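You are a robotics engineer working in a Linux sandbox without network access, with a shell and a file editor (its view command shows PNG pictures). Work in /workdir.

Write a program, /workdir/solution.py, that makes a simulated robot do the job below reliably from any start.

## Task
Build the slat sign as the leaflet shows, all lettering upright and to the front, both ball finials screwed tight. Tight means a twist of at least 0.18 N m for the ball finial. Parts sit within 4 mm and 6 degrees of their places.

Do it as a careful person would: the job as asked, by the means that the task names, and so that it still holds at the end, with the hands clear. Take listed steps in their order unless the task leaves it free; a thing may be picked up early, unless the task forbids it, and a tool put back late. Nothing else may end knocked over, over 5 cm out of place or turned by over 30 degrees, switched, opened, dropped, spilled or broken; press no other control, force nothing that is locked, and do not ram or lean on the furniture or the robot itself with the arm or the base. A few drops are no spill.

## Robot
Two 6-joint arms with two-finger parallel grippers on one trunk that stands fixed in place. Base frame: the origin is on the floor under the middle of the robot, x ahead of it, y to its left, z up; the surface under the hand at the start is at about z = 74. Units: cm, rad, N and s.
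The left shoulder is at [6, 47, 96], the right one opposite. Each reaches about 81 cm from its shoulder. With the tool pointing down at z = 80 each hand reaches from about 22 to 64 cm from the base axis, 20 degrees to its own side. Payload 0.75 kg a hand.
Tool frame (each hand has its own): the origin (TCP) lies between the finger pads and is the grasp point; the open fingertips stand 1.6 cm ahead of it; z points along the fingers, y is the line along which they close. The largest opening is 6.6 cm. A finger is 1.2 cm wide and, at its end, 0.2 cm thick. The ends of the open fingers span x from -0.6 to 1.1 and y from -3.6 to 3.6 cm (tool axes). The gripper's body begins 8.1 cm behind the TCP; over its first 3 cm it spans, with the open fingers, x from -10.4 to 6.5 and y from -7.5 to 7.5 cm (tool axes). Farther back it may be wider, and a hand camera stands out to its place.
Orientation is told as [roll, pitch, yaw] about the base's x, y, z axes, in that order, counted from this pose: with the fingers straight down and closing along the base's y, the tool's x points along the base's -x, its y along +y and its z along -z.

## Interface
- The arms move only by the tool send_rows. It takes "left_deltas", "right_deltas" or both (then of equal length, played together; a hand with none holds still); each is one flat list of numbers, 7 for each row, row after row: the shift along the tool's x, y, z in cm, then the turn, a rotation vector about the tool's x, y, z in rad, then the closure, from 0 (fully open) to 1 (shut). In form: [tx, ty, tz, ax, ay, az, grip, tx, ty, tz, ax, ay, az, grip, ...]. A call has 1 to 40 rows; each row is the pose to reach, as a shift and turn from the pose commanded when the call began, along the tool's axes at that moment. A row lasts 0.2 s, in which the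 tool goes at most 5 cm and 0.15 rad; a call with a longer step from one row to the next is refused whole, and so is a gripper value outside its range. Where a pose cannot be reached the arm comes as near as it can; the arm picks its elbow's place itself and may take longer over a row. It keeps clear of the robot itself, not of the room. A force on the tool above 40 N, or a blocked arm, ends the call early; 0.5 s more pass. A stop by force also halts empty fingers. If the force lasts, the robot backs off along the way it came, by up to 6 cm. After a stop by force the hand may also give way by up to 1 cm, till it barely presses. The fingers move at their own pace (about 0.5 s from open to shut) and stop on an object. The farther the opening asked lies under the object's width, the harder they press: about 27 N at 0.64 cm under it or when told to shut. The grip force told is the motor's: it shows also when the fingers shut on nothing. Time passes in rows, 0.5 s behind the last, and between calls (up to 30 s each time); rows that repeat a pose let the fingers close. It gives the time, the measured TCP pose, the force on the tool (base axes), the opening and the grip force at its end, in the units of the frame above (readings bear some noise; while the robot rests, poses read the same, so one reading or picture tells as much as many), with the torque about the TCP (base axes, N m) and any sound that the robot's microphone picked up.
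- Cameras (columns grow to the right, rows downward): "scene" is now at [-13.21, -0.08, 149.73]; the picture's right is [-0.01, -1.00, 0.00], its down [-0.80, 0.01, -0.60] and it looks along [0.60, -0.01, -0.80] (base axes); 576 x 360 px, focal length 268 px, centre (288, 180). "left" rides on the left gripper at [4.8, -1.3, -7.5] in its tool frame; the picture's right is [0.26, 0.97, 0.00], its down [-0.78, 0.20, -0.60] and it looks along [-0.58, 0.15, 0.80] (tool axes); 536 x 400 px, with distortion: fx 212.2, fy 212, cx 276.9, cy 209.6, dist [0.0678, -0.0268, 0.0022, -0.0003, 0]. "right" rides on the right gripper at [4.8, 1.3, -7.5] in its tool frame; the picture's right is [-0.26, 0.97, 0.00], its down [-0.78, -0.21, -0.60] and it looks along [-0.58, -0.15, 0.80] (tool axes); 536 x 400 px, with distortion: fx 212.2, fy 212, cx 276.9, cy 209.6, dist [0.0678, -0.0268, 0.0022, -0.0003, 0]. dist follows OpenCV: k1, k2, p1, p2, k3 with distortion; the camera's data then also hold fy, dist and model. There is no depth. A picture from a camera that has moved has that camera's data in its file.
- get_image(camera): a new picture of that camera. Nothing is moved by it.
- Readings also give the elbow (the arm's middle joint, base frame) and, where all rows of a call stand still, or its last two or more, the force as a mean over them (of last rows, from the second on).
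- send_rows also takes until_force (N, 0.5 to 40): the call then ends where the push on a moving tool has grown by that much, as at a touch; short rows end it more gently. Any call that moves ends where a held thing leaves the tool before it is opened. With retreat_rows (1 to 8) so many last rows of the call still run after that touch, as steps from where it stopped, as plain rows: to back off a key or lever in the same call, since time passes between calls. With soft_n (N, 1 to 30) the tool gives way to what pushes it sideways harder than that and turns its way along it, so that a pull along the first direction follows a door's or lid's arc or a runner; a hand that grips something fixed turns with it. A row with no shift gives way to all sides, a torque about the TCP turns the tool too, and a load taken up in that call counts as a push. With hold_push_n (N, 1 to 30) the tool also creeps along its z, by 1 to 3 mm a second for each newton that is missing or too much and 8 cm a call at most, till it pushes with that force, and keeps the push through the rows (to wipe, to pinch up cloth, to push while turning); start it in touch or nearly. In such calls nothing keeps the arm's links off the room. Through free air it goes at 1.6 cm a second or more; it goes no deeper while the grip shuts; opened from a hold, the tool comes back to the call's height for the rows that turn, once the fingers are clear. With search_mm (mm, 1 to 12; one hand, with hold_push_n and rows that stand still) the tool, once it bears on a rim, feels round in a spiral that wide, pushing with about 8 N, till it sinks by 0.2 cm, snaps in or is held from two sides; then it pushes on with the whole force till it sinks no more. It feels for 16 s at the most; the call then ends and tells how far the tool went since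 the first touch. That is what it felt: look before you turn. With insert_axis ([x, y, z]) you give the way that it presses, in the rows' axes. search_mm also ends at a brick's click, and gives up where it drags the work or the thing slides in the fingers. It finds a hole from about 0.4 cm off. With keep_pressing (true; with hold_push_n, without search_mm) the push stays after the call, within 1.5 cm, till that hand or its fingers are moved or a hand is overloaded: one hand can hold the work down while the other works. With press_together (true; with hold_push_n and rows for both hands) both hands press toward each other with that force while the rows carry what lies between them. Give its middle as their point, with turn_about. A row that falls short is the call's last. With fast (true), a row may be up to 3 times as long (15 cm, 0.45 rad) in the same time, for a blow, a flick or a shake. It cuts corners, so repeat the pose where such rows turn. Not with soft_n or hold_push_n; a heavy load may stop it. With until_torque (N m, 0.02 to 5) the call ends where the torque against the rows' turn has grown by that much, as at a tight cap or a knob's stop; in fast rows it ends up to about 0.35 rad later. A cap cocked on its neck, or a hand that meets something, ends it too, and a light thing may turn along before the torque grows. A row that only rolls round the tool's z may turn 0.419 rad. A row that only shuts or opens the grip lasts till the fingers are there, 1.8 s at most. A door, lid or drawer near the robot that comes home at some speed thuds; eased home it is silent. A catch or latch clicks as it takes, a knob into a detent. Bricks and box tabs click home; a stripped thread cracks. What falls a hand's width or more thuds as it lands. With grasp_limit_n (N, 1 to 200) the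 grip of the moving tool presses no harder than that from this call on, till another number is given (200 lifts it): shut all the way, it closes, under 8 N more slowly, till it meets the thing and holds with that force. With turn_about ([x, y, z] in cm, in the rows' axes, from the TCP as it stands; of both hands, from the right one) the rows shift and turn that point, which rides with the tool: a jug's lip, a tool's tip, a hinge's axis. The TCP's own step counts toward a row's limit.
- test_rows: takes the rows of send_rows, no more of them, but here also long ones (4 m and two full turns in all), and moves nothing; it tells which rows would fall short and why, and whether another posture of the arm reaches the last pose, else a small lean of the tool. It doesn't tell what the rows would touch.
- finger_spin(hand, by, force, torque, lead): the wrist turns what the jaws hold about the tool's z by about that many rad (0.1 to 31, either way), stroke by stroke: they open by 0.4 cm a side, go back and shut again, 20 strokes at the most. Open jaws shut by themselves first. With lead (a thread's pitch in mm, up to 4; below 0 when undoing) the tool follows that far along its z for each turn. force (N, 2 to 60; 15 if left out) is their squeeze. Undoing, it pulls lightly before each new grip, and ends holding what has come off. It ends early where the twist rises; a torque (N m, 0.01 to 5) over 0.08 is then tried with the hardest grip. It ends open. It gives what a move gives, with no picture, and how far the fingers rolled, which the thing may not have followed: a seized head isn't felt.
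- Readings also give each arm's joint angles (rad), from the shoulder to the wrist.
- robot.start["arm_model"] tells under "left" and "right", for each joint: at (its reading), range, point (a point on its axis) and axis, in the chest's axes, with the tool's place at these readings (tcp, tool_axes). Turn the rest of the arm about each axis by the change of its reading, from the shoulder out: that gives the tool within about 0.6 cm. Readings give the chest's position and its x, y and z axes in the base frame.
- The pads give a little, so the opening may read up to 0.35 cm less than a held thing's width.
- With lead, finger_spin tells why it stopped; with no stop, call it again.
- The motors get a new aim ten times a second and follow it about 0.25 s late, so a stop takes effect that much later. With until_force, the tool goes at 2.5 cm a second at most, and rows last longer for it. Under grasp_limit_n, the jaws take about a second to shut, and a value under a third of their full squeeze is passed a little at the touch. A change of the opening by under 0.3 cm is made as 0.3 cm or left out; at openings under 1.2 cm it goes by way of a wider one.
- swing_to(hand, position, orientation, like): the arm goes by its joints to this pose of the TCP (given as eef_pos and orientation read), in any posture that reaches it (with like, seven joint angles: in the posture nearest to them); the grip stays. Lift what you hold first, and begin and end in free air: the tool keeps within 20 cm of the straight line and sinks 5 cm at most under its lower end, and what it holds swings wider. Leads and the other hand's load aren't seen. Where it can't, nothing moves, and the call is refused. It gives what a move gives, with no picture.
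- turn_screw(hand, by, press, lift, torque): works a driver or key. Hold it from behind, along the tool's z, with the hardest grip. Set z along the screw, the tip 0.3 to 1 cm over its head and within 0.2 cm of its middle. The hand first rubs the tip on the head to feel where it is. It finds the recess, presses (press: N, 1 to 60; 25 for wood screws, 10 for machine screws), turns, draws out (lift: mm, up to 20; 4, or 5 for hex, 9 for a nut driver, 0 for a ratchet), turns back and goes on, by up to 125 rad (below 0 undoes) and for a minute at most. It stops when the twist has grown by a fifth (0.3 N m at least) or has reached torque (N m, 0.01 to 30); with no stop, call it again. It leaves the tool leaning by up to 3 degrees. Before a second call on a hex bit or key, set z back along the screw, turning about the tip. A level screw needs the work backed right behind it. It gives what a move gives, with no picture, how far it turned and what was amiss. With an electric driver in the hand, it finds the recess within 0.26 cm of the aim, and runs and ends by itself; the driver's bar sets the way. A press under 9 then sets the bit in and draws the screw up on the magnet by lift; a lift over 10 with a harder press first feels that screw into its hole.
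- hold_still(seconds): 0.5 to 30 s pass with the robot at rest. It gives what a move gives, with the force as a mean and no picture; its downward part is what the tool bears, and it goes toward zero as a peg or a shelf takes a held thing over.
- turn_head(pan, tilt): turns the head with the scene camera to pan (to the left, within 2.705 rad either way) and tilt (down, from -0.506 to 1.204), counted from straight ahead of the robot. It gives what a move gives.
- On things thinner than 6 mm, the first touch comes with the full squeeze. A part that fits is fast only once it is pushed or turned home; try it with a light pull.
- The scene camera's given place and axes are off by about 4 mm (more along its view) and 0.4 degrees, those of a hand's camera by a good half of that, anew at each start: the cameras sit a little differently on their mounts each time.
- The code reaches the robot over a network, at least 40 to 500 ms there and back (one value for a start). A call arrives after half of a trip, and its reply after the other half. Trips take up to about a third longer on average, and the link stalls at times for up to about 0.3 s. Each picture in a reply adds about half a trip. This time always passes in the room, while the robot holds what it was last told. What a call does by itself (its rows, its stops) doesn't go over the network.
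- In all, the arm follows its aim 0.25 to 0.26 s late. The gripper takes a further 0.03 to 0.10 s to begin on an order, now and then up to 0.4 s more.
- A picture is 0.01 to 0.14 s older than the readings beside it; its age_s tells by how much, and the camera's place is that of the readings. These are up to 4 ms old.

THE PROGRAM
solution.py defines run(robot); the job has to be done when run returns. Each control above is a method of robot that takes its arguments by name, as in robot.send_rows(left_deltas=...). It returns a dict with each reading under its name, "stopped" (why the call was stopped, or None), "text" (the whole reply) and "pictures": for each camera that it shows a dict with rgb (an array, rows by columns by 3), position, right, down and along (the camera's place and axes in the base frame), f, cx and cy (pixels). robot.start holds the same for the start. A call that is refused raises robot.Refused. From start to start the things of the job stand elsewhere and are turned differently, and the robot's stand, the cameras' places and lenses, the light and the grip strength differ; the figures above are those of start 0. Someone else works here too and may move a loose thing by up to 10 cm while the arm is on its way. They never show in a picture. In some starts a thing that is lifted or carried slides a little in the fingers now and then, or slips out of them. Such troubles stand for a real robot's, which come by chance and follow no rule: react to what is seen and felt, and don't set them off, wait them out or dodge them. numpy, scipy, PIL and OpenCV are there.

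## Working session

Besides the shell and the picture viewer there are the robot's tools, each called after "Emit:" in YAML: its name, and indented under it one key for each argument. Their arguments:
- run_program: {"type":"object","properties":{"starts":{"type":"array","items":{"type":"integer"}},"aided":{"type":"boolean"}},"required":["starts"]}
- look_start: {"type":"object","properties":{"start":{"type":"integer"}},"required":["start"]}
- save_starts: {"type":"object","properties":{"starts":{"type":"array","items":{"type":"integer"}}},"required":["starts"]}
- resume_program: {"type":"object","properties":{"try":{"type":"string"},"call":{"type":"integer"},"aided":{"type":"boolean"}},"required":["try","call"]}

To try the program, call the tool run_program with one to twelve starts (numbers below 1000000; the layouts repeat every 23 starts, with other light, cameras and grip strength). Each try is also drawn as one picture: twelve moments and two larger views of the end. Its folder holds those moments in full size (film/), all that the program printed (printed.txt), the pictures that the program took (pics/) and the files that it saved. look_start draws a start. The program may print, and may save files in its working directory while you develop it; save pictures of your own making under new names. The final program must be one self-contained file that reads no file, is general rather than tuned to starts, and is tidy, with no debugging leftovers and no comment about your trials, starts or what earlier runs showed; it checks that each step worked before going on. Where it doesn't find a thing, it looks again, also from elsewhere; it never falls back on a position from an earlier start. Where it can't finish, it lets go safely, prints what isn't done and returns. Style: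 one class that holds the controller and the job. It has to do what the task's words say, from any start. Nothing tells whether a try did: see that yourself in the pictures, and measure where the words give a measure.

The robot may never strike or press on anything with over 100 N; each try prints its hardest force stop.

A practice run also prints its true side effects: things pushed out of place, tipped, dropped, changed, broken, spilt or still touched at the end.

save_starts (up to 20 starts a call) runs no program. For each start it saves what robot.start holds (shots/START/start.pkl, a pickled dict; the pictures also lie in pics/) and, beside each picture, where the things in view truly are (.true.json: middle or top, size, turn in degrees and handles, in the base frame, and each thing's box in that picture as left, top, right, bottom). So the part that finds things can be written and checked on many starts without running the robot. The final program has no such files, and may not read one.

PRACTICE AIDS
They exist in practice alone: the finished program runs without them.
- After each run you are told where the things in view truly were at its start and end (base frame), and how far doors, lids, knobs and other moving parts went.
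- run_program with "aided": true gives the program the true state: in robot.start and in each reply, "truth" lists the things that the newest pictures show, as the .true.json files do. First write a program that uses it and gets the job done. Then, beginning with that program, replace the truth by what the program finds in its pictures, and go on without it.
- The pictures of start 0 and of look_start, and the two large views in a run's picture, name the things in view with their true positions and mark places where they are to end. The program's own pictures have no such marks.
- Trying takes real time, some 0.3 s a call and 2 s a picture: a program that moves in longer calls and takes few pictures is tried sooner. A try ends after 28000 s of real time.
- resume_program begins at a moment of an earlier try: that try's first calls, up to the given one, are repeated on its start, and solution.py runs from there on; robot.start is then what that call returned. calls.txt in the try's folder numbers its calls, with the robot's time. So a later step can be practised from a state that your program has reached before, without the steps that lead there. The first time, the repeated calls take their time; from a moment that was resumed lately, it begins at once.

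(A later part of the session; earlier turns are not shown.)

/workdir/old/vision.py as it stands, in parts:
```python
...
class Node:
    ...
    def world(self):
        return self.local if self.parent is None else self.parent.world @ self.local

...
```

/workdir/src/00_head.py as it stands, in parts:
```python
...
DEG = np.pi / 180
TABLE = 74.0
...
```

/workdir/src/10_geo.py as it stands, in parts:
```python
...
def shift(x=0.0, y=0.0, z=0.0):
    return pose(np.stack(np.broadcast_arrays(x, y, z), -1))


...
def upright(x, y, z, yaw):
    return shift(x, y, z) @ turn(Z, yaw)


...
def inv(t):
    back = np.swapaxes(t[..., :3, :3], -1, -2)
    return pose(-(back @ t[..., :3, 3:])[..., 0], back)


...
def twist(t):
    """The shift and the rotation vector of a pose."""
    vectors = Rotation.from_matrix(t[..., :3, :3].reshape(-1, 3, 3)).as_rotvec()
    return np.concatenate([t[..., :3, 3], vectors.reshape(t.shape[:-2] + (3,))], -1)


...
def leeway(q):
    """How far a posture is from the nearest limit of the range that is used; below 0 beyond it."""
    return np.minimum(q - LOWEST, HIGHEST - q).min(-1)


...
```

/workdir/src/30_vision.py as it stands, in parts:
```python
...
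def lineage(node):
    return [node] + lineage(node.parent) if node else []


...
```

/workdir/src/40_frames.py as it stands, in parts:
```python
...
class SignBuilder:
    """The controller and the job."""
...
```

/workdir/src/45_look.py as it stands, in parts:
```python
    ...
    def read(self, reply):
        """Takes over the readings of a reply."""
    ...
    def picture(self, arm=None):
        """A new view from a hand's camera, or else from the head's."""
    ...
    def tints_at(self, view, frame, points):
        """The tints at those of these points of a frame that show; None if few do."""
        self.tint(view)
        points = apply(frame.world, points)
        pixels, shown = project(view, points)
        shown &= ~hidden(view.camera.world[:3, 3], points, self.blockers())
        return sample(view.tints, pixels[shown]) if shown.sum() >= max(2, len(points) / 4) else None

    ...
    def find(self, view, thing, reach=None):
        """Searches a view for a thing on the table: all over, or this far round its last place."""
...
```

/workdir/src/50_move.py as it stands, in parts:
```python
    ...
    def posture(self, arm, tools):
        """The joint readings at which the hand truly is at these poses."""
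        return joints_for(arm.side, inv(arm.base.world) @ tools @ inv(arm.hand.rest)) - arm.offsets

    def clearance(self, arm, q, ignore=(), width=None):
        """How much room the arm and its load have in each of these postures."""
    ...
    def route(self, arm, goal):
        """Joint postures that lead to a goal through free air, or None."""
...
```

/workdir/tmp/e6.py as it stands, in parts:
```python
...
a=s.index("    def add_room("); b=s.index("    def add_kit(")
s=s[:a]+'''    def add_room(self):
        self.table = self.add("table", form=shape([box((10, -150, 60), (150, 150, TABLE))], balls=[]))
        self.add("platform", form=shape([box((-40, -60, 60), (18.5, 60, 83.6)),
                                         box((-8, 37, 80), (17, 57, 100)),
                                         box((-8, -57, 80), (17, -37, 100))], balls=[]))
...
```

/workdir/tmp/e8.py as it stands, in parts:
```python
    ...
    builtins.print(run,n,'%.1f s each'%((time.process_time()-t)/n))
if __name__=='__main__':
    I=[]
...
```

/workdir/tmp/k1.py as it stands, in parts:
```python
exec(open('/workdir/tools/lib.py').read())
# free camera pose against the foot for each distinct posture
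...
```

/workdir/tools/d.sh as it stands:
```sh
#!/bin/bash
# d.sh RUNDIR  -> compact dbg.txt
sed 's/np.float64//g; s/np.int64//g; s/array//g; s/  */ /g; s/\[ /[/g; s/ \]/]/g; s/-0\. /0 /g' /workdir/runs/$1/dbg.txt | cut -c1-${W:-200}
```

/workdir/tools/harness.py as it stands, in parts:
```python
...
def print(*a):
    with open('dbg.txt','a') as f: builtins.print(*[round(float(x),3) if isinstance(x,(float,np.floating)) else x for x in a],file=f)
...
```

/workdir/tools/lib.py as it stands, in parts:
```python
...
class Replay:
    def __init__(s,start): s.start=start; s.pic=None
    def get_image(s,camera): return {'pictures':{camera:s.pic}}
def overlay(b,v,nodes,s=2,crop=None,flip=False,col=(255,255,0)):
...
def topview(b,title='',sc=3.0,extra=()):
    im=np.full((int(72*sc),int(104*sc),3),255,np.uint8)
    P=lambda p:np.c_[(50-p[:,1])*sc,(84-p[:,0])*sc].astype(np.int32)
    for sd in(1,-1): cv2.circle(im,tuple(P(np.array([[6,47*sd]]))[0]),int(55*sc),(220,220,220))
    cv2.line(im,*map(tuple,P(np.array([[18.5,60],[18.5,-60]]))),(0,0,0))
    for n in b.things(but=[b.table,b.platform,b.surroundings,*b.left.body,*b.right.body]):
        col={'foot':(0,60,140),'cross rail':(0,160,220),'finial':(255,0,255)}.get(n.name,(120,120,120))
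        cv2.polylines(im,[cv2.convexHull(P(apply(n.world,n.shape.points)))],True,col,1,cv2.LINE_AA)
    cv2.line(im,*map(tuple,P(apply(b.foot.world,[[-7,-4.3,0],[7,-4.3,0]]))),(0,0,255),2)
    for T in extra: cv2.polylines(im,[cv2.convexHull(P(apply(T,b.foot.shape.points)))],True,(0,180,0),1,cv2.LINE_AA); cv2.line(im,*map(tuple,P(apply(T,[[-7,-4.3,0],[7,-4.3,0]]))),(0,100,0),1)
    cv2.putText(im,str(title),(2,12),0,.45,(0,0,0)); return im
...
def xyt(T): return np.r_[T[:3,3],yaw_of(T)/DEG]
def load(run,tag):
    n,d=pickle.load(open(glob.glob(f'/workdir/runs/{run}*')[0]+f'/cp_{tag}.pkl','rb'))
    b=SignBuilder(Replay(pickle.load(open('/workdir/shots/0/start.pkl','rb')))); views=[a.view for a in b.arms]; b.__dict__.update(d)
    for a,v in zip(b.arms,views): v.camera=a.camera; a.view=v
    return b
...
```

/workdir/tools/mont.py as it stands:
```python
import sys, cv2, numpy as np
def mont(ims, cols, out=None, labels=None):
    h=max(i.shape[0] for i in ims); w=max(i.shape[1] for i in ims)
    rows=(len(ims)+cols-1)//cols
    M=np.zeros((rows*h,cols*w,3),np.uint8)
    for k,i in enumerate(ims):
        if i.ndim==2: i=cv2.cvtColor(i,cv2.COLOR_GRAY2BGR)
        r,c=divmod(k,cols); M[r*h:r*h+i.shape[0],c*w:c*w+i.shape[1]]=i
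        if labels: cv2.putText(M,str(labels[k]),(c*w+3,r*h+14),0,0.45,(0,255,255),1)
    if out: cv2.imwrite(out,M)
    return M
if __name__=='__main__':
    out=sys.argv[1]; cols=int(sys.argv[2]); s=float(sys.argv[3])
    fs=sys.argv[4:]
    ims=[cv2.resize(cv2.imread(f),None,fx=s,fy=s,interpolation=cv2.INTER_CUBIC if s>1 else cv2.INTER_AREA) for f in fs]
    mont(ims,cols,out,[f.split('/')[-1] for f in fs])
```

View /workdir/tmp/m.png

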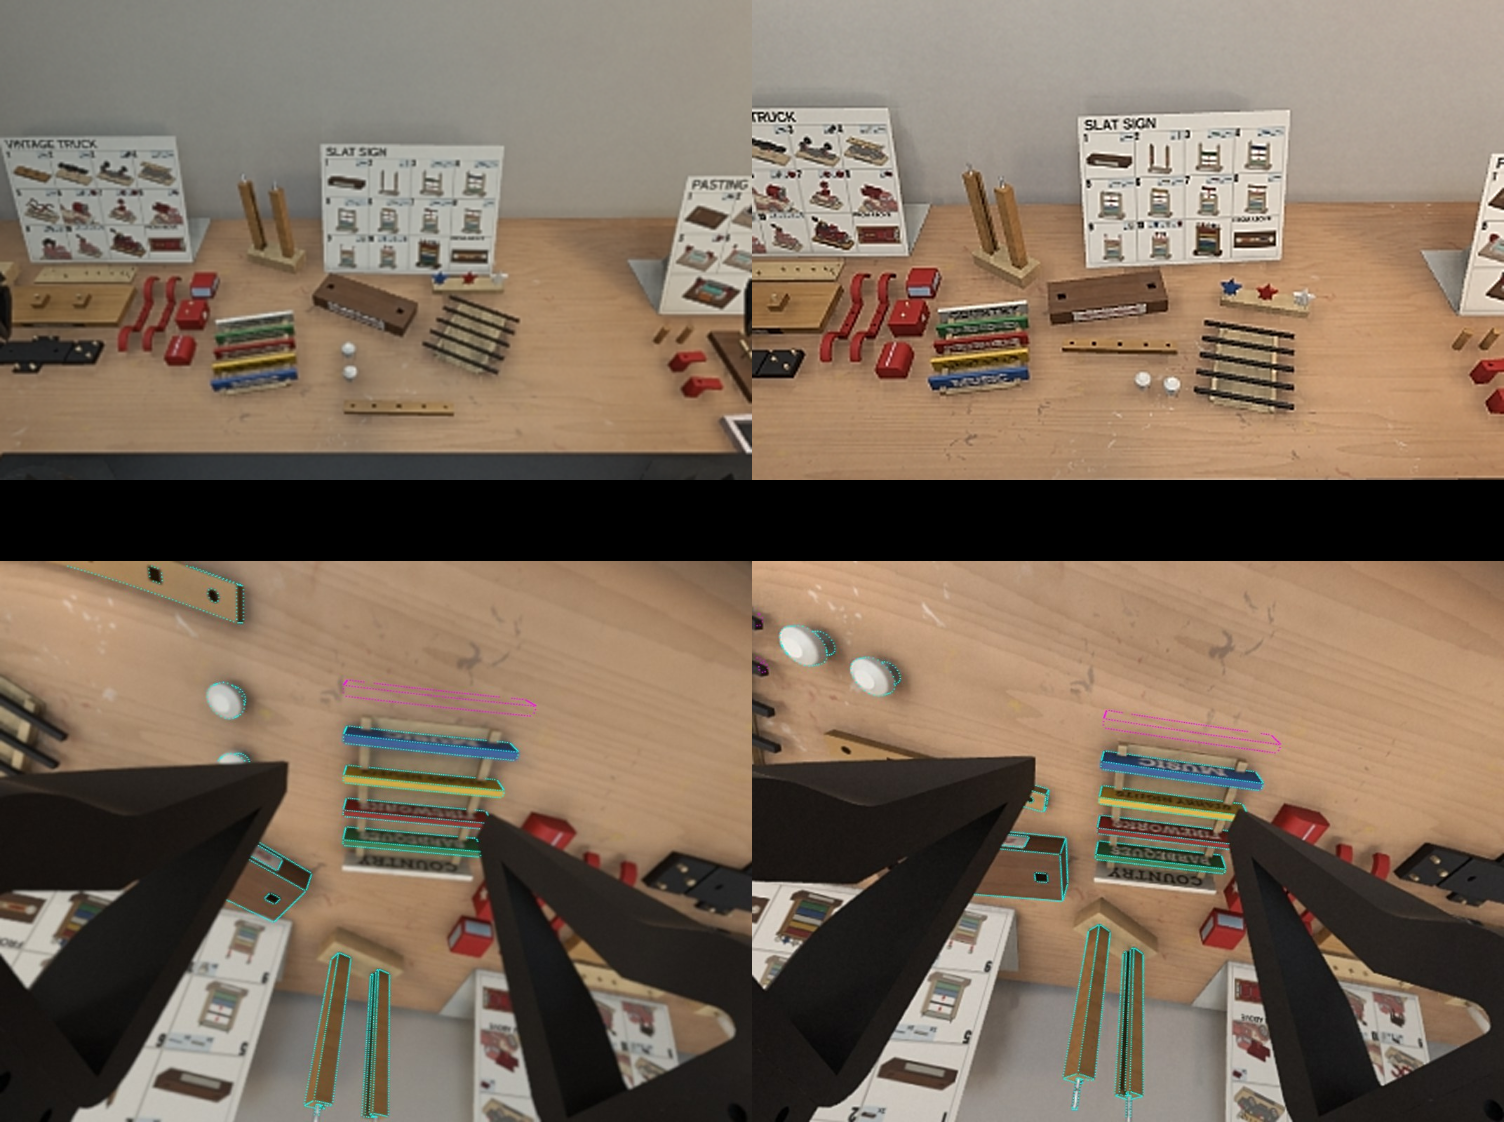

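```bash
cd /workdir && cat > tmp/f1.py <<'E'
exec(open('/workdir/tools/lib.py').read())
def logof(run): return pickle.load(open(f'/workdir/runs/{run}/log.pkl','rb'))
def dec(r):
    r=dict(r)
    if r.get('pictures'): r['pictures']={c:{**p,'rgb':cv2.imdecode(p['rgb'],1) if p['rgb'].ndim<3 else p['rgb']} for c,p in r['pictures'].items()}
    return r
if __name__=='__main__':
  for s in (5,12,6,9):
    L=logof(f'040_start{s}'); R=Replay(L[0][2]); b=SignBuilder(R)
    print([l[0] for l in L[:8]])
    b.read(L[3][2]); R.pic=dec(L[4][2])['pictures']['scene']; v=b.picture()
    inner=b.best_fit
    def bf(view,nodes):
        f=inner(view,nodes); print('   ',xyt(lineage(nodes[0])[-1].world),f and (f.merit,f.shares,f.shown)); return f
    b.best_fit=bf
    lp=likely_places
    def likely_places(*a):
        o=lp(*a); print(np.array(o)); return o
    b.find(v,b.slat_rack); likely_places=lp
    print(b.tints_at(v,b.slats[0],[p for p,_,w in b.slats[0].probes if w>0]).mean(0),b.tints_at(v,b.slats[4],[p for p,_,w in b.slats[0].probes if w>0]).mean(0))
E
python tmp/f1.py
```

```text
['start', 'swing_to', 'swing_to', 'turn_head', 'get_image', 'send_rows', 'get_image', 'send_rows']
[[ 0.98 44.   25.6  -1.36]
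 [ 0.79 40.   24.8  -1.41]
 [ 0.78 48.   26.   -1.36]
 [ 0.7  44.   23.6  -1.36]
 [ 0.68 43.6  27.6  -1.36]
 [ 0.61 44.4  21.6  -1.36]
 [ 0.6  51.6  26.8  -1.41]
 [ 0.59 40.   22.8  -1.36]]
    [ 40.   24.8  74.  -81. ] (np.float64(0.6222267394434665), array([0.5 , 0.65, 0.69, 0.56, 0.65]), array([45.41, 44.09, 42.84, 41.66, 40.54]))
    [ 44.   23.6  74.  -78. ] (np.float64(0.6727936031212368), array([0.65, 0.69, 0.57, 0.65, 0.75]), array([44.08, 42.83, 41.65, 40.54, 39.48]))
    [ 44.4  21.6  74.  -78. ] (np.float64(0.6617867535956381), array([0.66, 0.68, 0.57, 0.65, 0.75]), array([43.66, 42.43, 41.27, 40.17, 39.12]))
[-0.18  0.   -0.01] [-0.31 -0.33 -0.06]
['start', 'swing_to', 'swing_to', 'turn_head', 'get_image', 'send_rows', 'get_image', 'send_rows']
[[ 1.   46.4  26.8  -1.47]
 [ 0.81 42.   26.4  -1.47]
 [ 0.8  50.4  26.8  -1.41]
 [ 0.74 46.4  24.8  -1.57]
 [ 0.67 42.4  24.4  -1.41]
 [ 0.63 46.4  28.8  -1.31]
 [ 0.62 44.4  26.4  -1.83]
 [ 0.61 47.2  22.8  -1.57]]
    [ 46.4  24.8  74.  -90. ] (np.float64(0.7779062021865244), array([0.85, 0.87, 0.65, 0.68, 0.79]), array([51.17, 49.74, 48.39, 47.1 , 45.88]))
    [ 42.4  24.4  74.  -81. ] (np.float64(0.7162506761399882), array([0.5 , 0.84, 0.87, 0.65, 0.68]), array([52.43, 50.92, 49.5 , 48.15, 46.88]))
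    [ 47.2  22.8  74.  -90. ] (np.float64(0.7645480899371403), array([0.84, 0.86, 0.64, 0.68, 0.79]), array([51.7 , 50.25, 48.87, 47.56, 46.32]))
[-0.34 -0.36  0.5 ] [ 0.36 -0.16  0.17]
['start', 'swing_to', 'swing_to', 'turn_head', 'get_image', 'send_rows', 'get_image', 'send_rows']
[[ 0.97 43.6  12.4  -1.57]
 [ 0.78 39.6  12.   -1.57]
 [ 0.77 47.6  12.4  -1.57]
 [ 0.68 43.6  10.4  -1.73]
 [ 0.6  35.6  12.   -1.57]
 [ 0.6  52.   12.4  -1.57]
 [ 0.6  43.6   8.4  -1.62]
 [ 0.55 39.6  14.   -1.62]]
    [ 43.6  12.4  74.  -90. ] (np.float64(0.7758246726908504), array([0.81, 0.88, 0.64, 0.64, 0.82]), array([46.12, 44.82, 43.6 , 42.44, 41.34]))
    [ 39.6  12.   74.  -90. ] (np.float64(0.6898241648264098), array([0.43, 0.81, 0.88, 0.64, 0.63]), array([47.59, 46.22, 44.92, 43.7 , 42.53]))
    [ 47.6  12.4  74.  -90. ] (np.float64(0.7632796819424259), array([0.8 , 0.87, 0.64, 0.64, 0.82]), array([46.12, 44.83, 43.6 , 42.44, 41.33]))
[-0.27 -0.32  0.47] [ 0.39 -0.14  0.14]
['start', 'swing_to', 'swing_to', 'turn_head', 'get_image', 'send_rows', 'get_image', 'send_rows']
[[ 1.   54.   16.4  -1.83]
 [ 0.79 57.6  15.2  -1.83]
 [ 0.76 50.   17.6  -1.83]
 [ 0.75 53.6  14.4  -1.94]
 [ 0.65 54.4  18.4  -1.78]
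 [ 0.61 52.8  12.4  -1.78]
 [ 0.6  49.2  15.6  -1.73]
 [ 0.6  62.   14.4  -1.83]]
    [  54.    16.4   74.  -105. ] (np.float64(0.6929761820816182), array([0.64, 0.75, 0.56, 0.67, 0.77]), array([43.63, 42.64, 41.71, 40.81, 39.95]))
    [  57.6   15.2   74.  -105. ] (np.float64(0.682218577994217), array([0.63, 0.74, 0.56, 0.67, 0.78]), array([43.99, 42.97, 41.99, 41.07, 40.16]))
    [  50.    17.6   74.  -105. ] (np.float64(0.6325328711320998), array([0.5 , 0.64, 0.74, 0.55, 0.67]), array([45.39, 44.22, 43.09, 42.01, 40.98]))
[-0.29 -0.27  0.44] [ 0.32 -0.15  0.17]
```

```bash
cd /workdir && W=220 tools/d.sh 040_start7 | sed -n 1,40p; echo; W=220 tools/d.sh 040_start14 | tail -22; cat tools/calls.py
```

```text
== checkpoint survey call 18 cpu 9
# 21 near cross rail 11 (0, ([0.75]), ([90]))
# 23 near cross rail 4.5 (0, ([0.71]), ([111]))
take cross rail right short [0.05 0.14 0.06] width 2.35 23.6
# 30 held 2.35 [0.18 0. 1.51 0 0. 0.] (1, ([0.77]), ([120]))
set cross rail [30. -32. 74. 90.] [29.86 -32.15 74. 89.85]
# 40 near finial 11 (0, ([0.86]), ([25]))
# 42 near finial 4.5 (0, ([0.97]), ([27]))
take finial right short [0.05 0.15 -0.06] width 2.65 23.3
# 50 held 2.65 [0.12 0.01 1.51 0. 0.01 -0.] (1, ([0.7]), ([36]))
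set finial [46. -22. 74. 60.] [46.2 -21.91 74. 59.52]
# 61 near finial 11 (0, ([0.71]), ([45]))
# 63 near finial 4.5 (1, ([0.66]), ([59]))
take finial left short [0. 0.1 -0.07] width 2.62 23.4
# 70 held 2.62 [0.25 -0.01 1.47 0 0.01 0.] (1, ([0.65]), ([63]))
set finial [28. 24. 74. -30.] [27.95 24.18 74. -30.26]
== checkpoint clear call 77 cpu 15
# 83 near foot 11 (2, ([0.82]), ([123]))
# 85 near foot 4.5 (0, ([0.8]), ([141]))
haul -1 right [-5.6 -1.5 0.] [-4.46 -2.83 0.] 12.28 [53.43 -13.34 74. -25.28]
 [53.86 -13.08 74. -24.36] [-9.16 -0.33 3.32] [13.4, 3.5, 6.4]
haul -1 right [-6. 0. 0.] [-4.73 -1.42 0.] 16.088 [49.57 -13.32 74. -16.24]
 [49.95 -13.12 74. -16.13] [-9.17 -0.32 3.34] [14.0, 2.3, 5.8]
haul -1 right [-6. 0. 0.] [-5.22 -1.23 0.] 18.424 [44.95 -13.38 74. -9.7]
 [45.31 -13.25 74. -10.01] [-9.17 -0.32 3.32] [14.0, 2.0, 6.5]
haul -1 right [-5.2 3. -0.] [-4.12 2.34 0.] 20.0 [41.06 -11.5 74. -13.92]
 [41.12 -11.71 74. -13.15] [-9.19 0.34 3.39] [9.8, -3.1, 2.2]
haul -1 right [-5.2 3. 0.] [-2.98 2.35 0.] 20.0 [37.97 -9.98 74. -17.23]
 [38.04 -10.01 74. -15.23] [-9.18 0.35 3.41] [13.4, -5.8, 6.8]
haul -1 right [0 6. -0.] [1.05 6.91 0.] 17.264 [37.9 -5.71 74. -33.81]
 [37.99 -6.17 74. -34.1] [-9.2 0.3 3.35] [-1.2, -13.4, 5.5]
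haul -1 right [-1.3 2.25 0.] [-0.16 2.24 0.] 19.0 [37.39 -4.53 74. -38.84]
 [37.49 -4.92 74. -38.42] [-9.21 0.32 3.38] [-0.3, -16.5, 11.8]
# 109 near foot 11 (1, ([0.87]), ([88]))
# 111 near foot 4.5 (0, ([0.88]), ([99]))
# 126 near foot 11 (0, ([0.86]), ([86]))
# 128 near foot 4.5 (0, ([0.88]), ([97]))
# 140 near foot 11 (0, ([0.85]), ([86]))
# 142 near foot 4.5 (0, ([0.87]), ([97]))
# 154 near foot 11 (0, ([0.87]), ([86]))

 try: main(r)
 ~~~~^^^
 File "solution.py", line 1920, in main
 try: b.work()
 ~~~~~~^^
 File "solution.py", line 1832, in work
 self.clear_way()
 ~~~~~~~~~~~~~~^^
 File "solution.py", line 1465, in clear_way
 self.set_aside(self.finials[0], [self.left])
 ~~~~~~~~~~~~~~^^^^^^^^^^^^^^^^^^^^^^^^^^^^^^
 File "solution.py", line 1447, in set_aside
 self.set_down(arm, part, hold, seats[better][seat])
 ~~~~~~~~~~~~~^^^^^^^^^^^^^^^^^^^^^^^^^^^^^^^^^^^^^^
 File "solution.py", line 1451, in set_down
 require(self.travel(arm, goal), f"there is no way to set the {part.name} down")
 ~~~~~~~^^^^^^^^^^^^^^^^^^^^^^^^^^^^^^^^^^^^^^^^^^^^^^^^^^^^^^^^^^^^^^^^^^^^^^^^
 File "solution.py", line 68, in require
 raise RuntimeError(trouble)
RuntimeError: there is no way to set the finial down

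calls 82 cpu 20
import pickle,numpy as np,sys,glob
np.set_printoptions(precision=3,suppress=True,linewidth=200)
d=glob.glob(f'/workdir/runs/{sys.argv[1]}*')[0]; L=pickle.load(open(d+'/log.pkl','rb')); a,b=map(int,sys.argv[2:4])
last=int(open(d+'/dbg.txt').read().split('calls ')[-1].split()[0]); base=last-len(L)+1
for i,(n,kw,r) in enumerate(L,base):
    if a<=i<=b:
        if n=='send_rows' and isinstance(r,dict):
            s='left' if 'left_deltas' in kw else 'right'; D=np.reshape(kw[s+'_deltas'],(-1,7))
            print(i,s[0],len(D),D[-1].round(2),r['clock'],np.array(r[s+'_joint angles'])[[0,1,3,4,5,6]],r[s+'_eef_pos'],r[s+'_ft_force'],r[s+'_grip_width'],r['stopped'] or '')
        else: print(i,n,kw if n!='send_rows' else r)
```

```bash
cd /workdir && W=220 tools/d.sh 040_start14 | head -32; python tools/calls.py 040_start7 110 124; ls runs/040_start7/v01[0-3]*; python tools/mont.py tmp/m.png 2 0.7 runs/040_start7/v0111.jpg runs/040_start7/v01[12][0-9].jpg
```

```text
== checkpoint survey call 18 cpu 10
# 22 near cross rail 11 (1, ([0.82]), ([89]))
# 24 near cross rail 4.5 (1, ([0.82]), ([113]))
take cross rail left short [0. 0.12 0.15] width 2.33 33.2
# 37 held 2.33 [0.25 -0.02 1.56 0 0 0.01] (1, ([0.84]), ([120]))
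set cross rail [28. 34. 74. -90.] [27.68 34.3 74. -90.25]
# 48 near finial 11 (2, ([0.71]), ([33]))
# 50 near finial 4.5 (3, ([0.61]), ([39]))
take finial right short [0.09 -0.05 -0.03] width 2.48 32.9
# 59 held 2.47 [0.22 -0.02 1.36 -0.01 0.01 0.] (4, ([0.66]), ([52]))
set finial [28. -32. 74. 0.] [27.9 -32.16 74. 0.1]
# 71 near finial 11 (1, ([0.93]), ([25]))
# 73 near finial 4.5 (0, ([0.97]), ([27]))
take finial left short [-0.1 0.1 -0.04] width 2.6 32.6
# 79 held 2.6 [0.18 0. 1.5 0 0. 0.] (1, ([0.72]), ([36]))
== checkpoint fail call 79 cpu 20
Traceback (most recent call last):
 File "solution.py", line 1903, in run
 try: main(r)
 ~~~~^^^
 File "solution.py", line 1920, in main
 try: b.work()
 ~~~~~~^^
 File "solution.py", line 1832, in work
 self.clear_way()
 ~~~~~~~~~~~~~~^^
 File "solution.py", line 1465, in clear_way
 self.set_aside(self.finials[0], [self.left])
 ~~~~~~~~~~~~~~^^^^^^^^^^^^^^^^^^^^^^^^^^^^^^
 File "solution.py", line 1447, in set_aside
 self.set_down(arm, part, hold, seats[better][seat])
 ~~~~~~~~~~~~~^^^^^^^^^^^^^^^^^^^^^^^^^^^^^^^^^^^^^^
110 r 4 [ 1.03  0.54  8.38 -0.03  0.02  0.02  0.  ] 271.6 [ 0.754  0.747  1.194  0.038  1.164 -0.934] [44.51, -9.93, 83.15] [1.6, 0.5, 2.7] 6.6 
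111 get_image {'camera': 'right'}
112 r 2 [0. 0. 0. 0. 0. 0. 1.] 273.4 [ 0.754  0.747  1.196  0.038  1.164 -0.932] [44.5, -9.97, 83.1] [0.7, 1.4, 2.3] 0.0 
113 r 11 [-0.2  -0.25  2.51  0.    0.    0.    1.  ] 276.3 [ 0.752  0.798  1.203  0.038  1.119 -0.932] [44.46, -10.03, 80.23] [-5.5, -4.1, 1.0] 0.0 
114 r 6 [ 0.04 -0.01  0.09  0.    0.    0.    1.  ] 278.2 [ 0.752  0.81   1.196  0.038  1.117 -0.932] [44.57, -9.98, 79.79] [-0.8, -0.7, -0.5] 0.0 
115 r 5 [ 0.02 -0.02  0.01  0.    0.    0.    1.  ] 279.8 [ 0.752  0.81   1.197  0.038  1.117 -0.932] [44.49, -10.06, 79.7] [-1.4, -2.0, -0.4] 0.0 
116 r 5 [-0.   -0.03 -0.01  0.    0.    0.    1.  ] 281.5 [ 0.752  0.81   1.197  0.038  1.117 -0.932] [44.51, -10.05, 79.71] [-1.3, -2.0, -0.6] 0.0 
117 r 5 [-0.   -0.03 -0.01  0.    0.    0.    1.  ] 283.2 [ 0.752  0.81   1.197  0.038  1.119 -0.932] [44.51, -10.07, 79.72] [-1.4, -1.5, -0.6] 0.0 
118 r 5 [ 0.   -0.01 -0.01  0.    0.    0.    1.  ] 284.8 [ 0.75   0.81   1.196  0.038  1.117 -0.932] [44.61, -10.04, 79.74] [-1.2, -1.0, -1.2] 0.0 
119 r 4 [0.37 0.41 2.02 0.   0.   0.   1.  ] 286.3 [ 0.75   0.808  1.216  0.038  1.082 -0.932] [44.64, -10.0, 79.36] [-1.2, 0.4, 13.8] 0.0 
120 r 5 [ 0.3   0.35  0.24 -0.02  0.01  0.    1.  ] 288.0 [ 0.75   0.806  1.218  0.038  1.08  -0.932] [44.63, -10.01, 79.36] [-3.2, -1.9, 10.9] 0.0 
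121 get_image {'camera': 'right'}
122 r 5 [-0.57 -0.97 -1.92  0.04 -0.03 -0.    1.  ] 290.0 [ 0.75   0.808  1.215  0.038  1.08  -0.932] [44.73, -9.98, 79.41] [-0.2, -0.3, -0.1] 0.0 
123 r 8 [-0.32  0.06 -3.03  0.    0.    0.    1.  ] 292.3 [ 0.75   0.775  1.183  0.038  1.152 -0.932] [44.76, -9.89, 81.93] [6.6, 6.6, -2.1] 0.0 
124 r 2 [0. 0. 0. 0. 0. 0. 0.] 293.8 [ 0.75   0.775  1.19   0.033  1.145 -0.932] [44.79, -9.98, 81.79] [6.3, 5.2, -1.9] 6.6 
runs/040_start7/v0100.jpg
runs/040_start7/v0102.jpg
runs/040_start7/v0104.jpg
runs/040_start7/v0109.jpg
runs/040_start7/v0111.jpg
runs/040_start7/v0121.jpg
runs/040_start7/v0126.jpg
runs/040_start7/v0128.jpg
runs/040_start7/v0135.jpg
```

View /workdir/tmp/m.png

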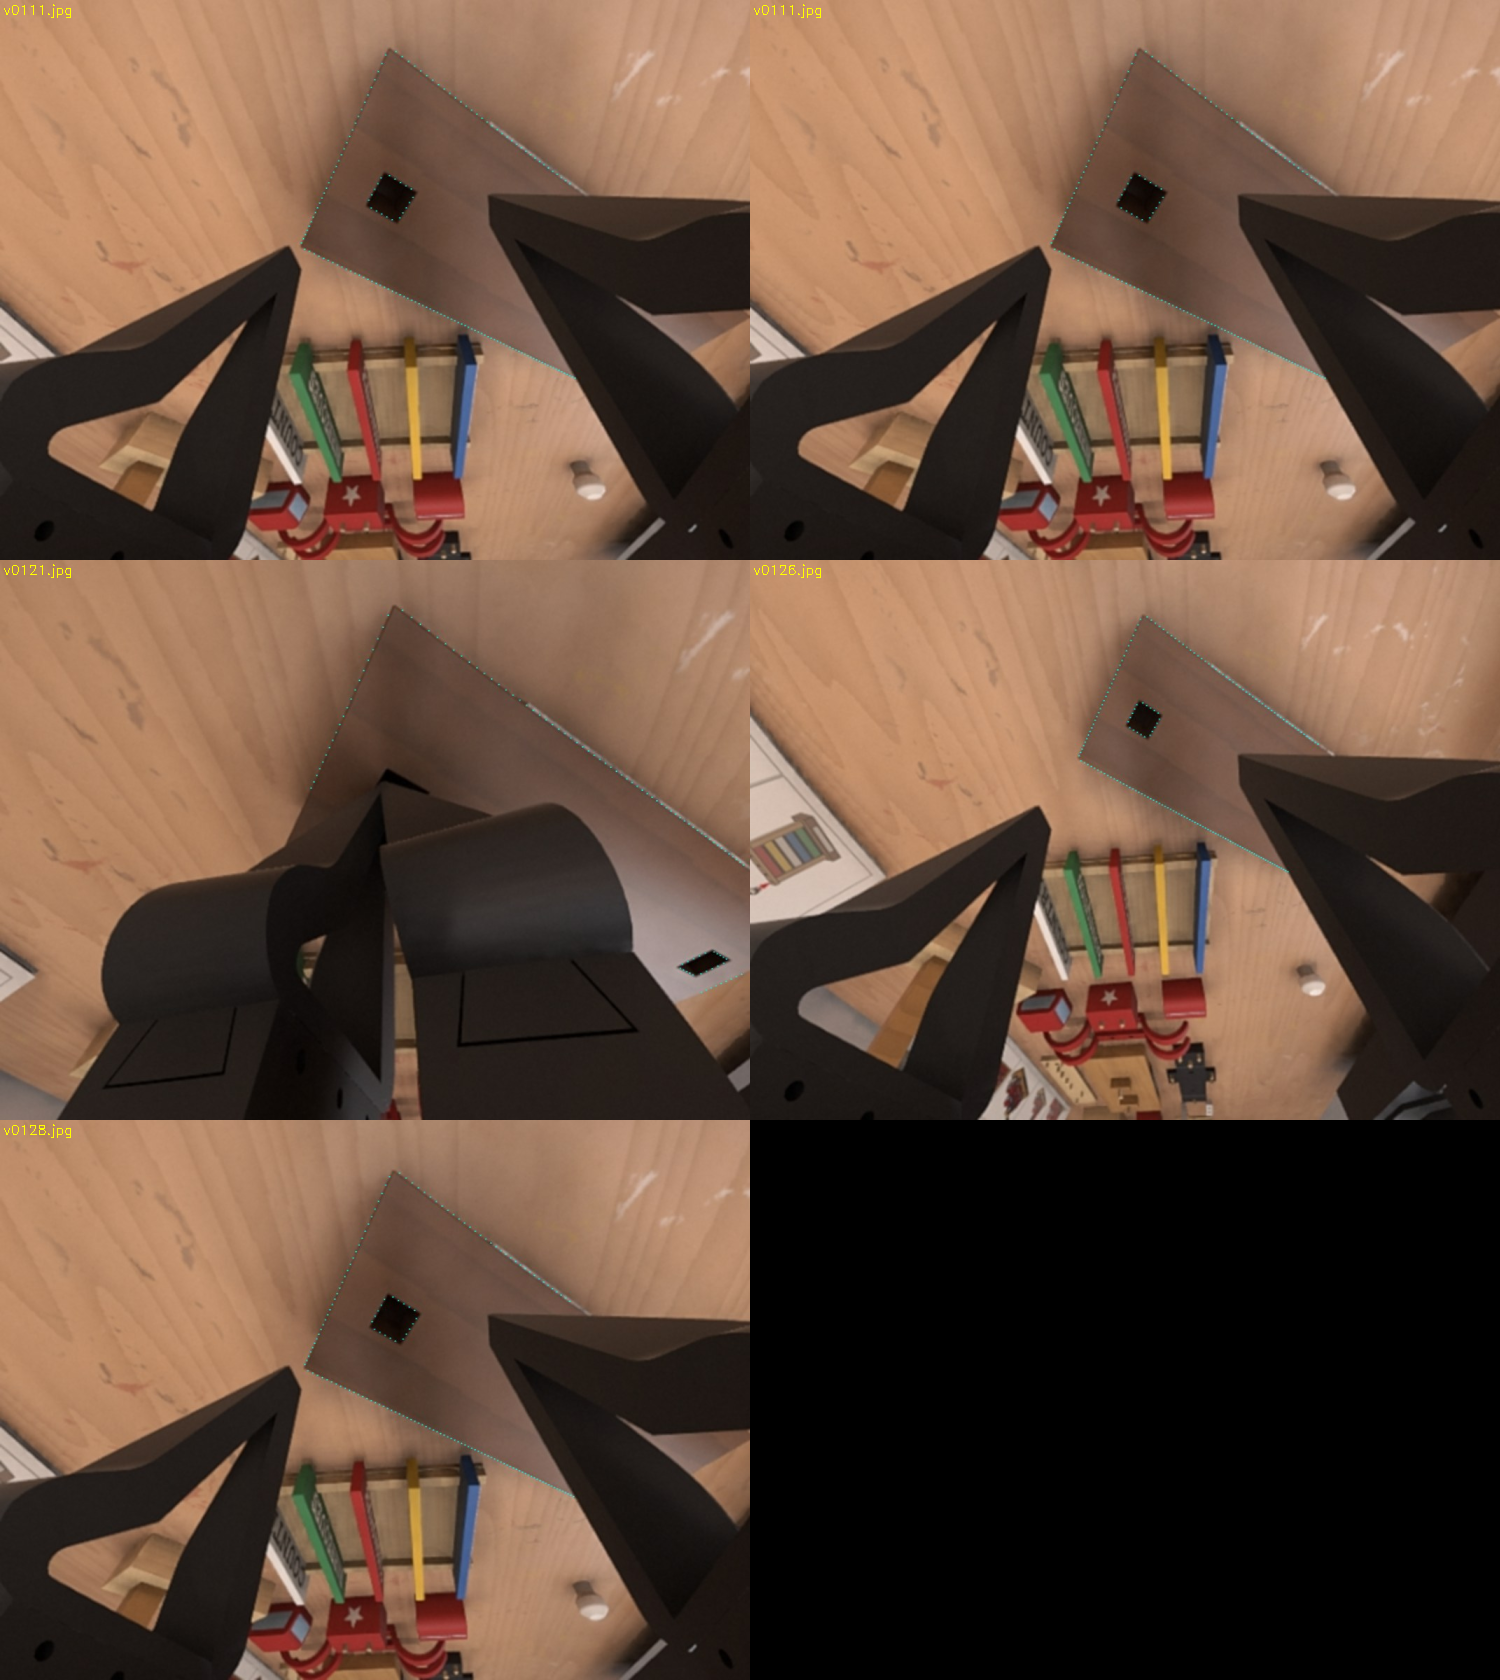

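```bash
cd /workdir && python tools/sub.py 2>/dev/null; cat tools/sub.py; cat >> tools/lib.py <<'E'
_load=load
def load(run,tag):
    b=_load(run,tag); fix(b); return b
def fix(b):
    f=SignBuilder(Replay(pickle.load(open('/workdir/shots/0/start.pkl','rb'))))
    for old,new in zip(b.nodes,f.nodes):
        if old.name!='other kits': old.shape=new.shape
        for k,v in new.__dict__.items():
            if k in('holds','probes') or not hasattr(old,k): setattr(old,k,v)
    b.racks=[b.post_rack,b.slat_rack,b.spacer_rack,b.star_rack]
def logof(run): return pickle.load(open(f'/workdir/runs/{run}/log.pkl','rb'))
def dec(r):
    r=dict(r)
    if r.get('pictures'): r['pictures']={c:{**p,'rgb':cv2.imdecode(p['rgb'],1) if p['rgb'].ndim<3 else p['rgb']} for c,p in r['pictures'].items()}
    return r
E
cat > tmp/f2.py <<'E'
exec(open('/workdir/tools/lib.py').read())
b=load('040_start14','fail'); a=b.left
print(a.q,leeway(a.q),b.clearance(a,a.q),xyt(a.held.world),twist(inv(a.held.world)@a.hand.world), a.held.name)
cv2.imwrite('tmp/m.png',topview(b,sc=7))
for x,y in((28,24),(28,30),(24,30),(30,26),(26,28)):
  for yaw in np.arange(0,360,60):
    place=upright(x,y,TABLE,yaw*DEG); g=b.posture(a,shift(z=3)@place@inv(a.held.world)@a.hand.world)
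    if leeway(g)>-.04: print(x,y,yaw,g,leeway(g),b.clearance(a,g),b.route(a,g) is not None)
E
python tmp/f2.py; python tools/calls.py 040_start14 70 82
```

```text
def sub(f,a,b):
    f='/workdir/src/'+f; s=open(f).read(); assert s.count(a)==1,(f,a,s.count(a)); open(f,'w').write(s.replace(a,b))
[ 0.83  0.93  0.96  0.03  1.3  -2.3 ] 0.2584359957100314 [3.34] [ 43.26   5.78  77.34 179.9 ] [-0.16  0.    2.34 -0.    3.13 -0.01] finial
70 l 23 [-28.18   0.84  16.54   0.01  -0.01   1.47   0.27] 190.1 [ 0.826  0.829  0.878  0.031  1.449 -2.292] [43.24, 5.8, 87.8] [-6.3, 7.1, -0.7] 4.62 
71 get_image {'camera': 'left'}
72 l 4 [ 0.01 -0.8   7.    0.01 -0.01 -0.01  0.27] 191.9 [ 0.822  0.876  1.005  0.033  1.274 -2.304] [43.07, 6.15, 81.55] [0.5, -0.5, 2.6] 4.62 
73 get_image {'camera': 'left'}
74 l 10 [0.24 0.34 1.87 0.   0.   0.   0.27] 195.0 [ 0.824  0.932  0.99   0.033  1.244 -2.304] [43.07, 5.99, 78.78] [-5.9, 6.0, 0.8] 4.62 
75 l 9 [ 0.08 -0.02  2.03  0.    0.    0.    0.27] 197.5 [ 0.824  0.967  0.995  0.033  1.206 -2.304] [43.07, 6.0, 76.73] [-4.6, 5.3, 1.7] 4.62 
76 l 5 [-0.02 -0.01  0.06  0.    0.    0.    0.27] 199.2 [ 0.824  0.976  0.986  0.033  1.208 -2.304] [43.15, 5.92, 76.54] [1.3, -0.1, 0.1] 4.62 
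77 l 2 [0. 0. 0. 0. 0. 0. 1.] 200.7 [ 0.824  0.976  0.984  0.033  1.21  -2.304] [43.12, 5.94, 76.54] [-1.9, 1.5, 1.5] 2.6 
78 l 10 [-0.14  0.06 -4.03  0.    0.    0.    1.  ] 203.4 [ 0.824  0.927  0.969  0.031  1.292 -2.304] [42.99, 6.12, 79.8] [7.1, -7.8, -1.9] 2.6 
79 get_image {'camera': 'left'}
80 get_image {'camera': 'scene'}
81 get_image {'camera': 'left'}
82 get_image {'camera': 'right'}Traceback (most recent call last):
  File "/workdir/tmp/f2.py", line 4, in <module>
    cv2.imwrite('tmp/m.png',topview(b,sc=7))
                            ~~~~~~~^^^^^^^^
  File "<string>", line 40, in topview
AttributeError: 'SignBuilder' object has no attribute 'platform'
```

View /workdir/tmp/m.png

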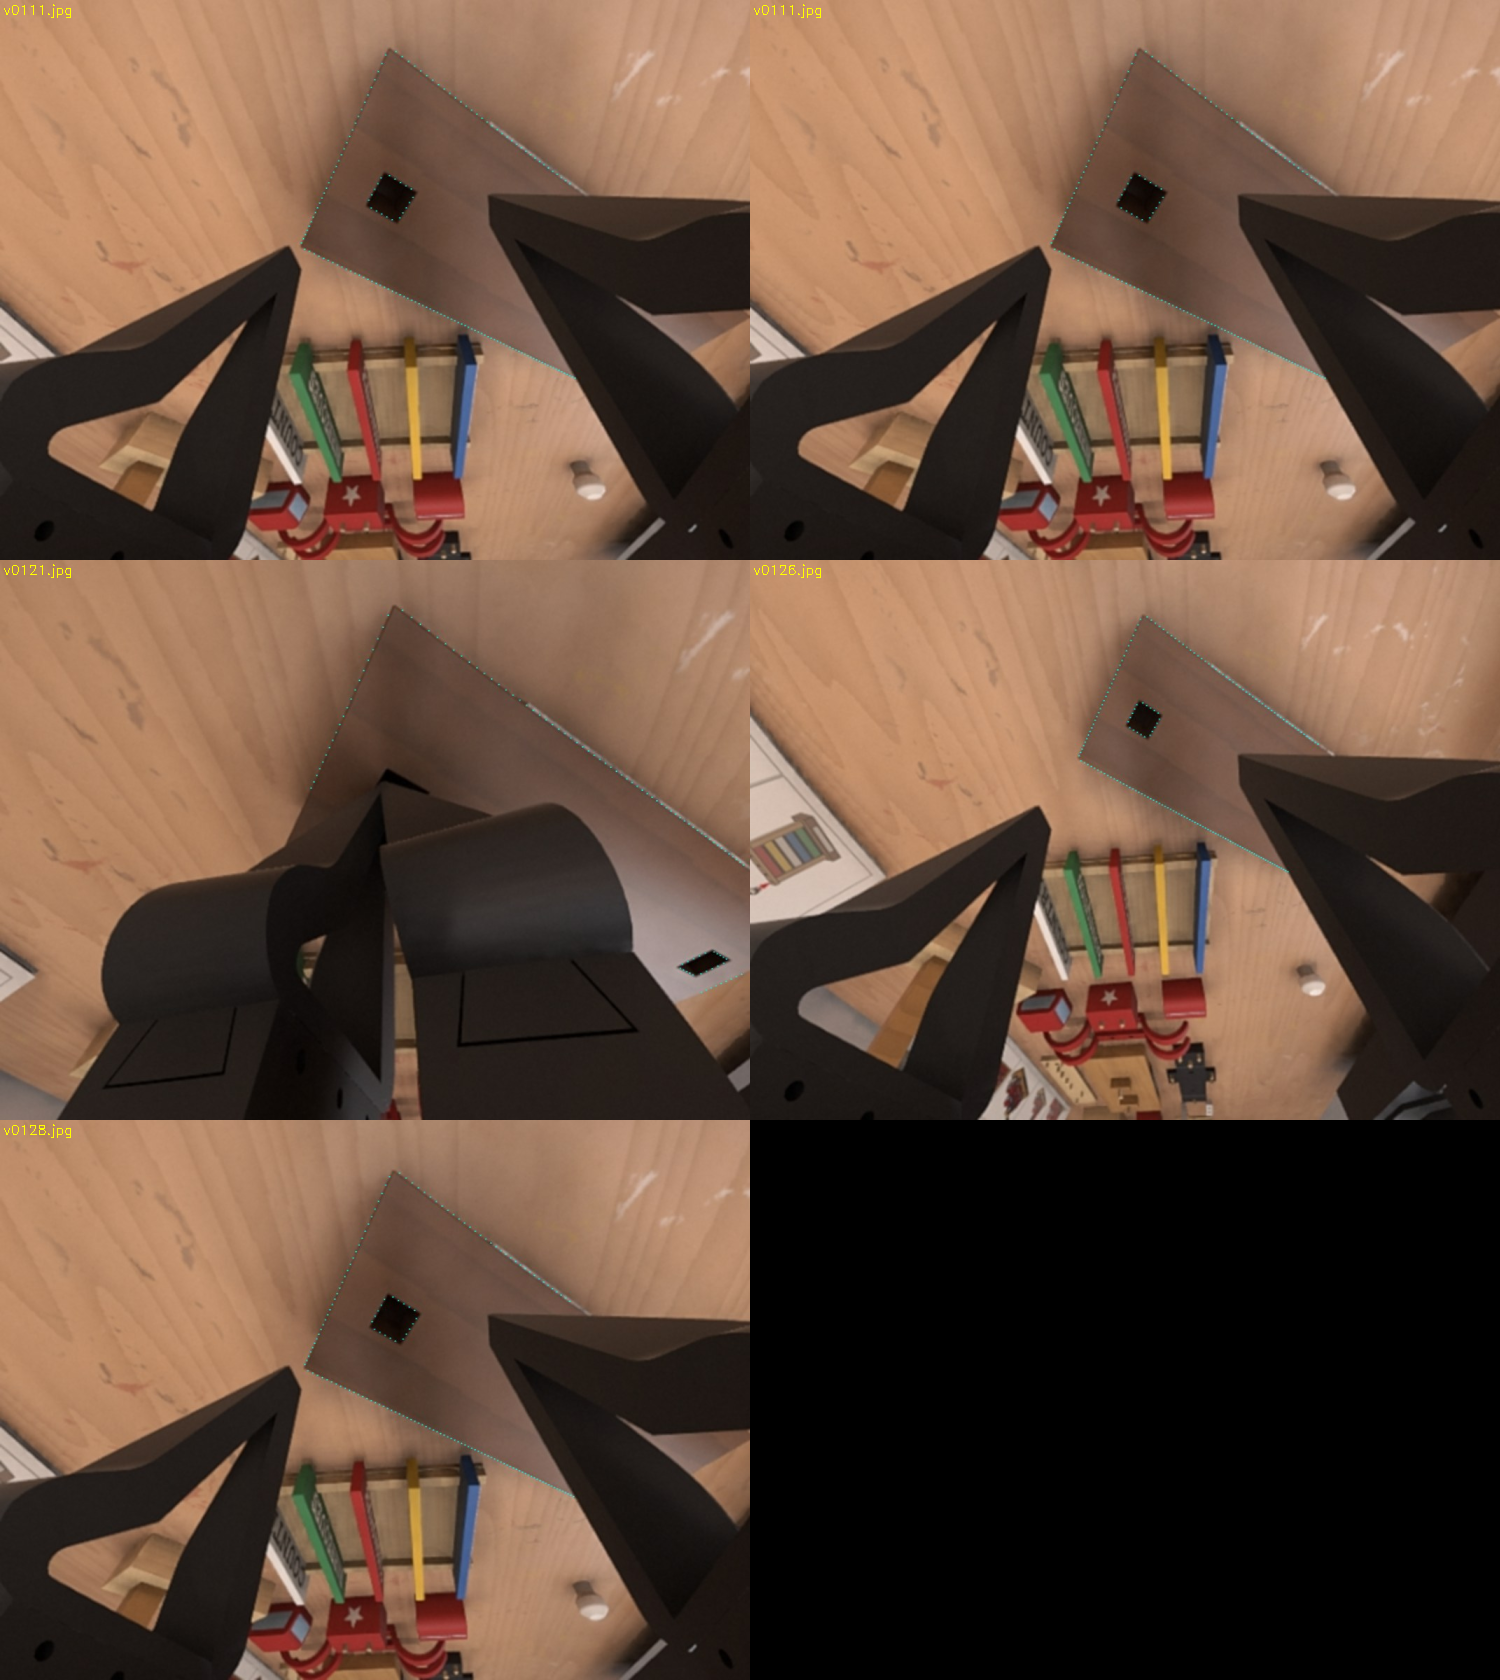

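```bash
cd /workdir && sed -i 's/but=\[b.table,b.platform,b.surroundings/but=[b.table,b.nodes[index(b.table,b.nodes)+1],b.surroundings/' tools/lib.py && cat > tmp/f2.py <<'E'
exec(open('/workdir/tools/lib.py').read())
b=load('040_start14','fail'); a=b.left
for n in b.parts[:2]+b.finials+b.racks: print(n.name,xyt(n.world))
print(b.slat_rack.world[1,3]+11)
for x,y in((28,24),(24,24),(26,24),(24,26),(34,24),(40,26)):
  out=[]
  for yaw in np.arange(0,360,30):
    place=upright(x,y,TABLE,yaw*DEG); g=b.posture(a,shift(z=3)@place@inv(a.held.world)@a.hand.world)
    if leeway(g)>-.04: out.append((int(yaw),round(float(leeway(g)),2),round(float(b.clearance(a,g)[0]),1),b.route(a,g) is not None))
  print(x,y,out)
E
python tmp/f2.py
```

```text
foot [ 54.69   1.98  74.   -99.67]
cross rail [ 27.67  34.42  74.   -90.25]
finial [ 43.26   5.78  77.34 179.9 ]
finial [ 27.9  -32.16  74.     0.1 ]
post rack [ 69.37  23.24  74.   -53.54]
slat rack [ 45.66  26.97  74.   -86.21]
spacer rack [ 50.13 -21.7   74.   -88.39]
star rack [ 64.35 -25.26  74.   -90.99]
37.973633385592336
28 24 [(0, 0.42, 1.6, True), (30, 0.43, 1.6, True), (60, 0.44, 1.6, True), (90, 0.45, 1.6, True), (120, 0.03, 1.6, True), (150, 0.1, 1.6, True), (180, 0.46, 1.6, True), (210, 0.45, 1.6, True), (240, 0.44, 1.6, True), (270, 0.43, 1.6, True), (300, 0.43, 1.6, True), (330, 0.42, 1.6, True)]
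24 24 [(0, 0.38, 1.6, True), (30, 0.39, 1.2, True), (60, 0.4, 0.9, True), (90, 0.41, 1.5, True), (150, 0.19, 1.6, True), (180, 0.41, 1.6, True), (210, 0.41, 1.6, True), (240, 0.4, 1.3, True), (270, 0.39, 1.5, True), (300, 0.38, 1.0, True), (330, 0.38, 1.2, True)]
26 24 [(0, 0.4, 1.6, True), (30, 0.41, 1.6, True), (60, 0.42, 1.6, True), (90, 0.43, 1.6, True), (120, -0.02, 1.6, True), (150, 0.14, 1.6, True), (180, 0.44, 1.6, True), (210, 0.43, 1.6, True), (240, 0.42, 1.6, True), (270, 0.41, 1.6, True), (300, 0.4, 1.6, True), (330, 0.4, 1.6, True)]
24 26 [(0, 0.36, 1.6, True), (30, 0.37, 1.2, True), (60, 0.37, 0.9, True), (90, 0.38, 1.5, True), (120, -0.03, 1.2, True), (150, 0.15, 1.6, True), (180, 0.39, 1.6, True), (210, 0.38, 1.6, True), (240, 0.37, 1.3, True), (270, 0.37, 1.5, True), (300, 0.36, 1.0, True), (330, 0.36, 1.2, True)]
34 24 [(0, 0.5, 2.1, True), (30, 0.51, 2.0, True), (60, 0.52, 1.4, True), (90, 0.53, 1.3, True), (120, 0.15, 1.3, True), (150, -0.02, 1.4, True), (180, 0.49, 2.0, True), (210, 0.53, 1.5, True), (240, 0.52, 1.3, True), (270, 0.51, 1.3, True), (300, 0.5, 1.3, True), (330, 0.5, 1.9, True)]
40 26 [(0, 0.57, 0.2, True), (30, 0.58, 0.2, True), (60, 0.59, 0.2, True), (90, 0.6, 0.2, True), (120, 0.28, 0.2, True), (180, 0.36, 0.2, True), (210, 0.61, 0.2, True), (240, 0.6, 0.2, True), (270, 0.59, 0.2, True), (300, 0.58, 0.2, True), (330, 0.57, 0.2, True)]
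```

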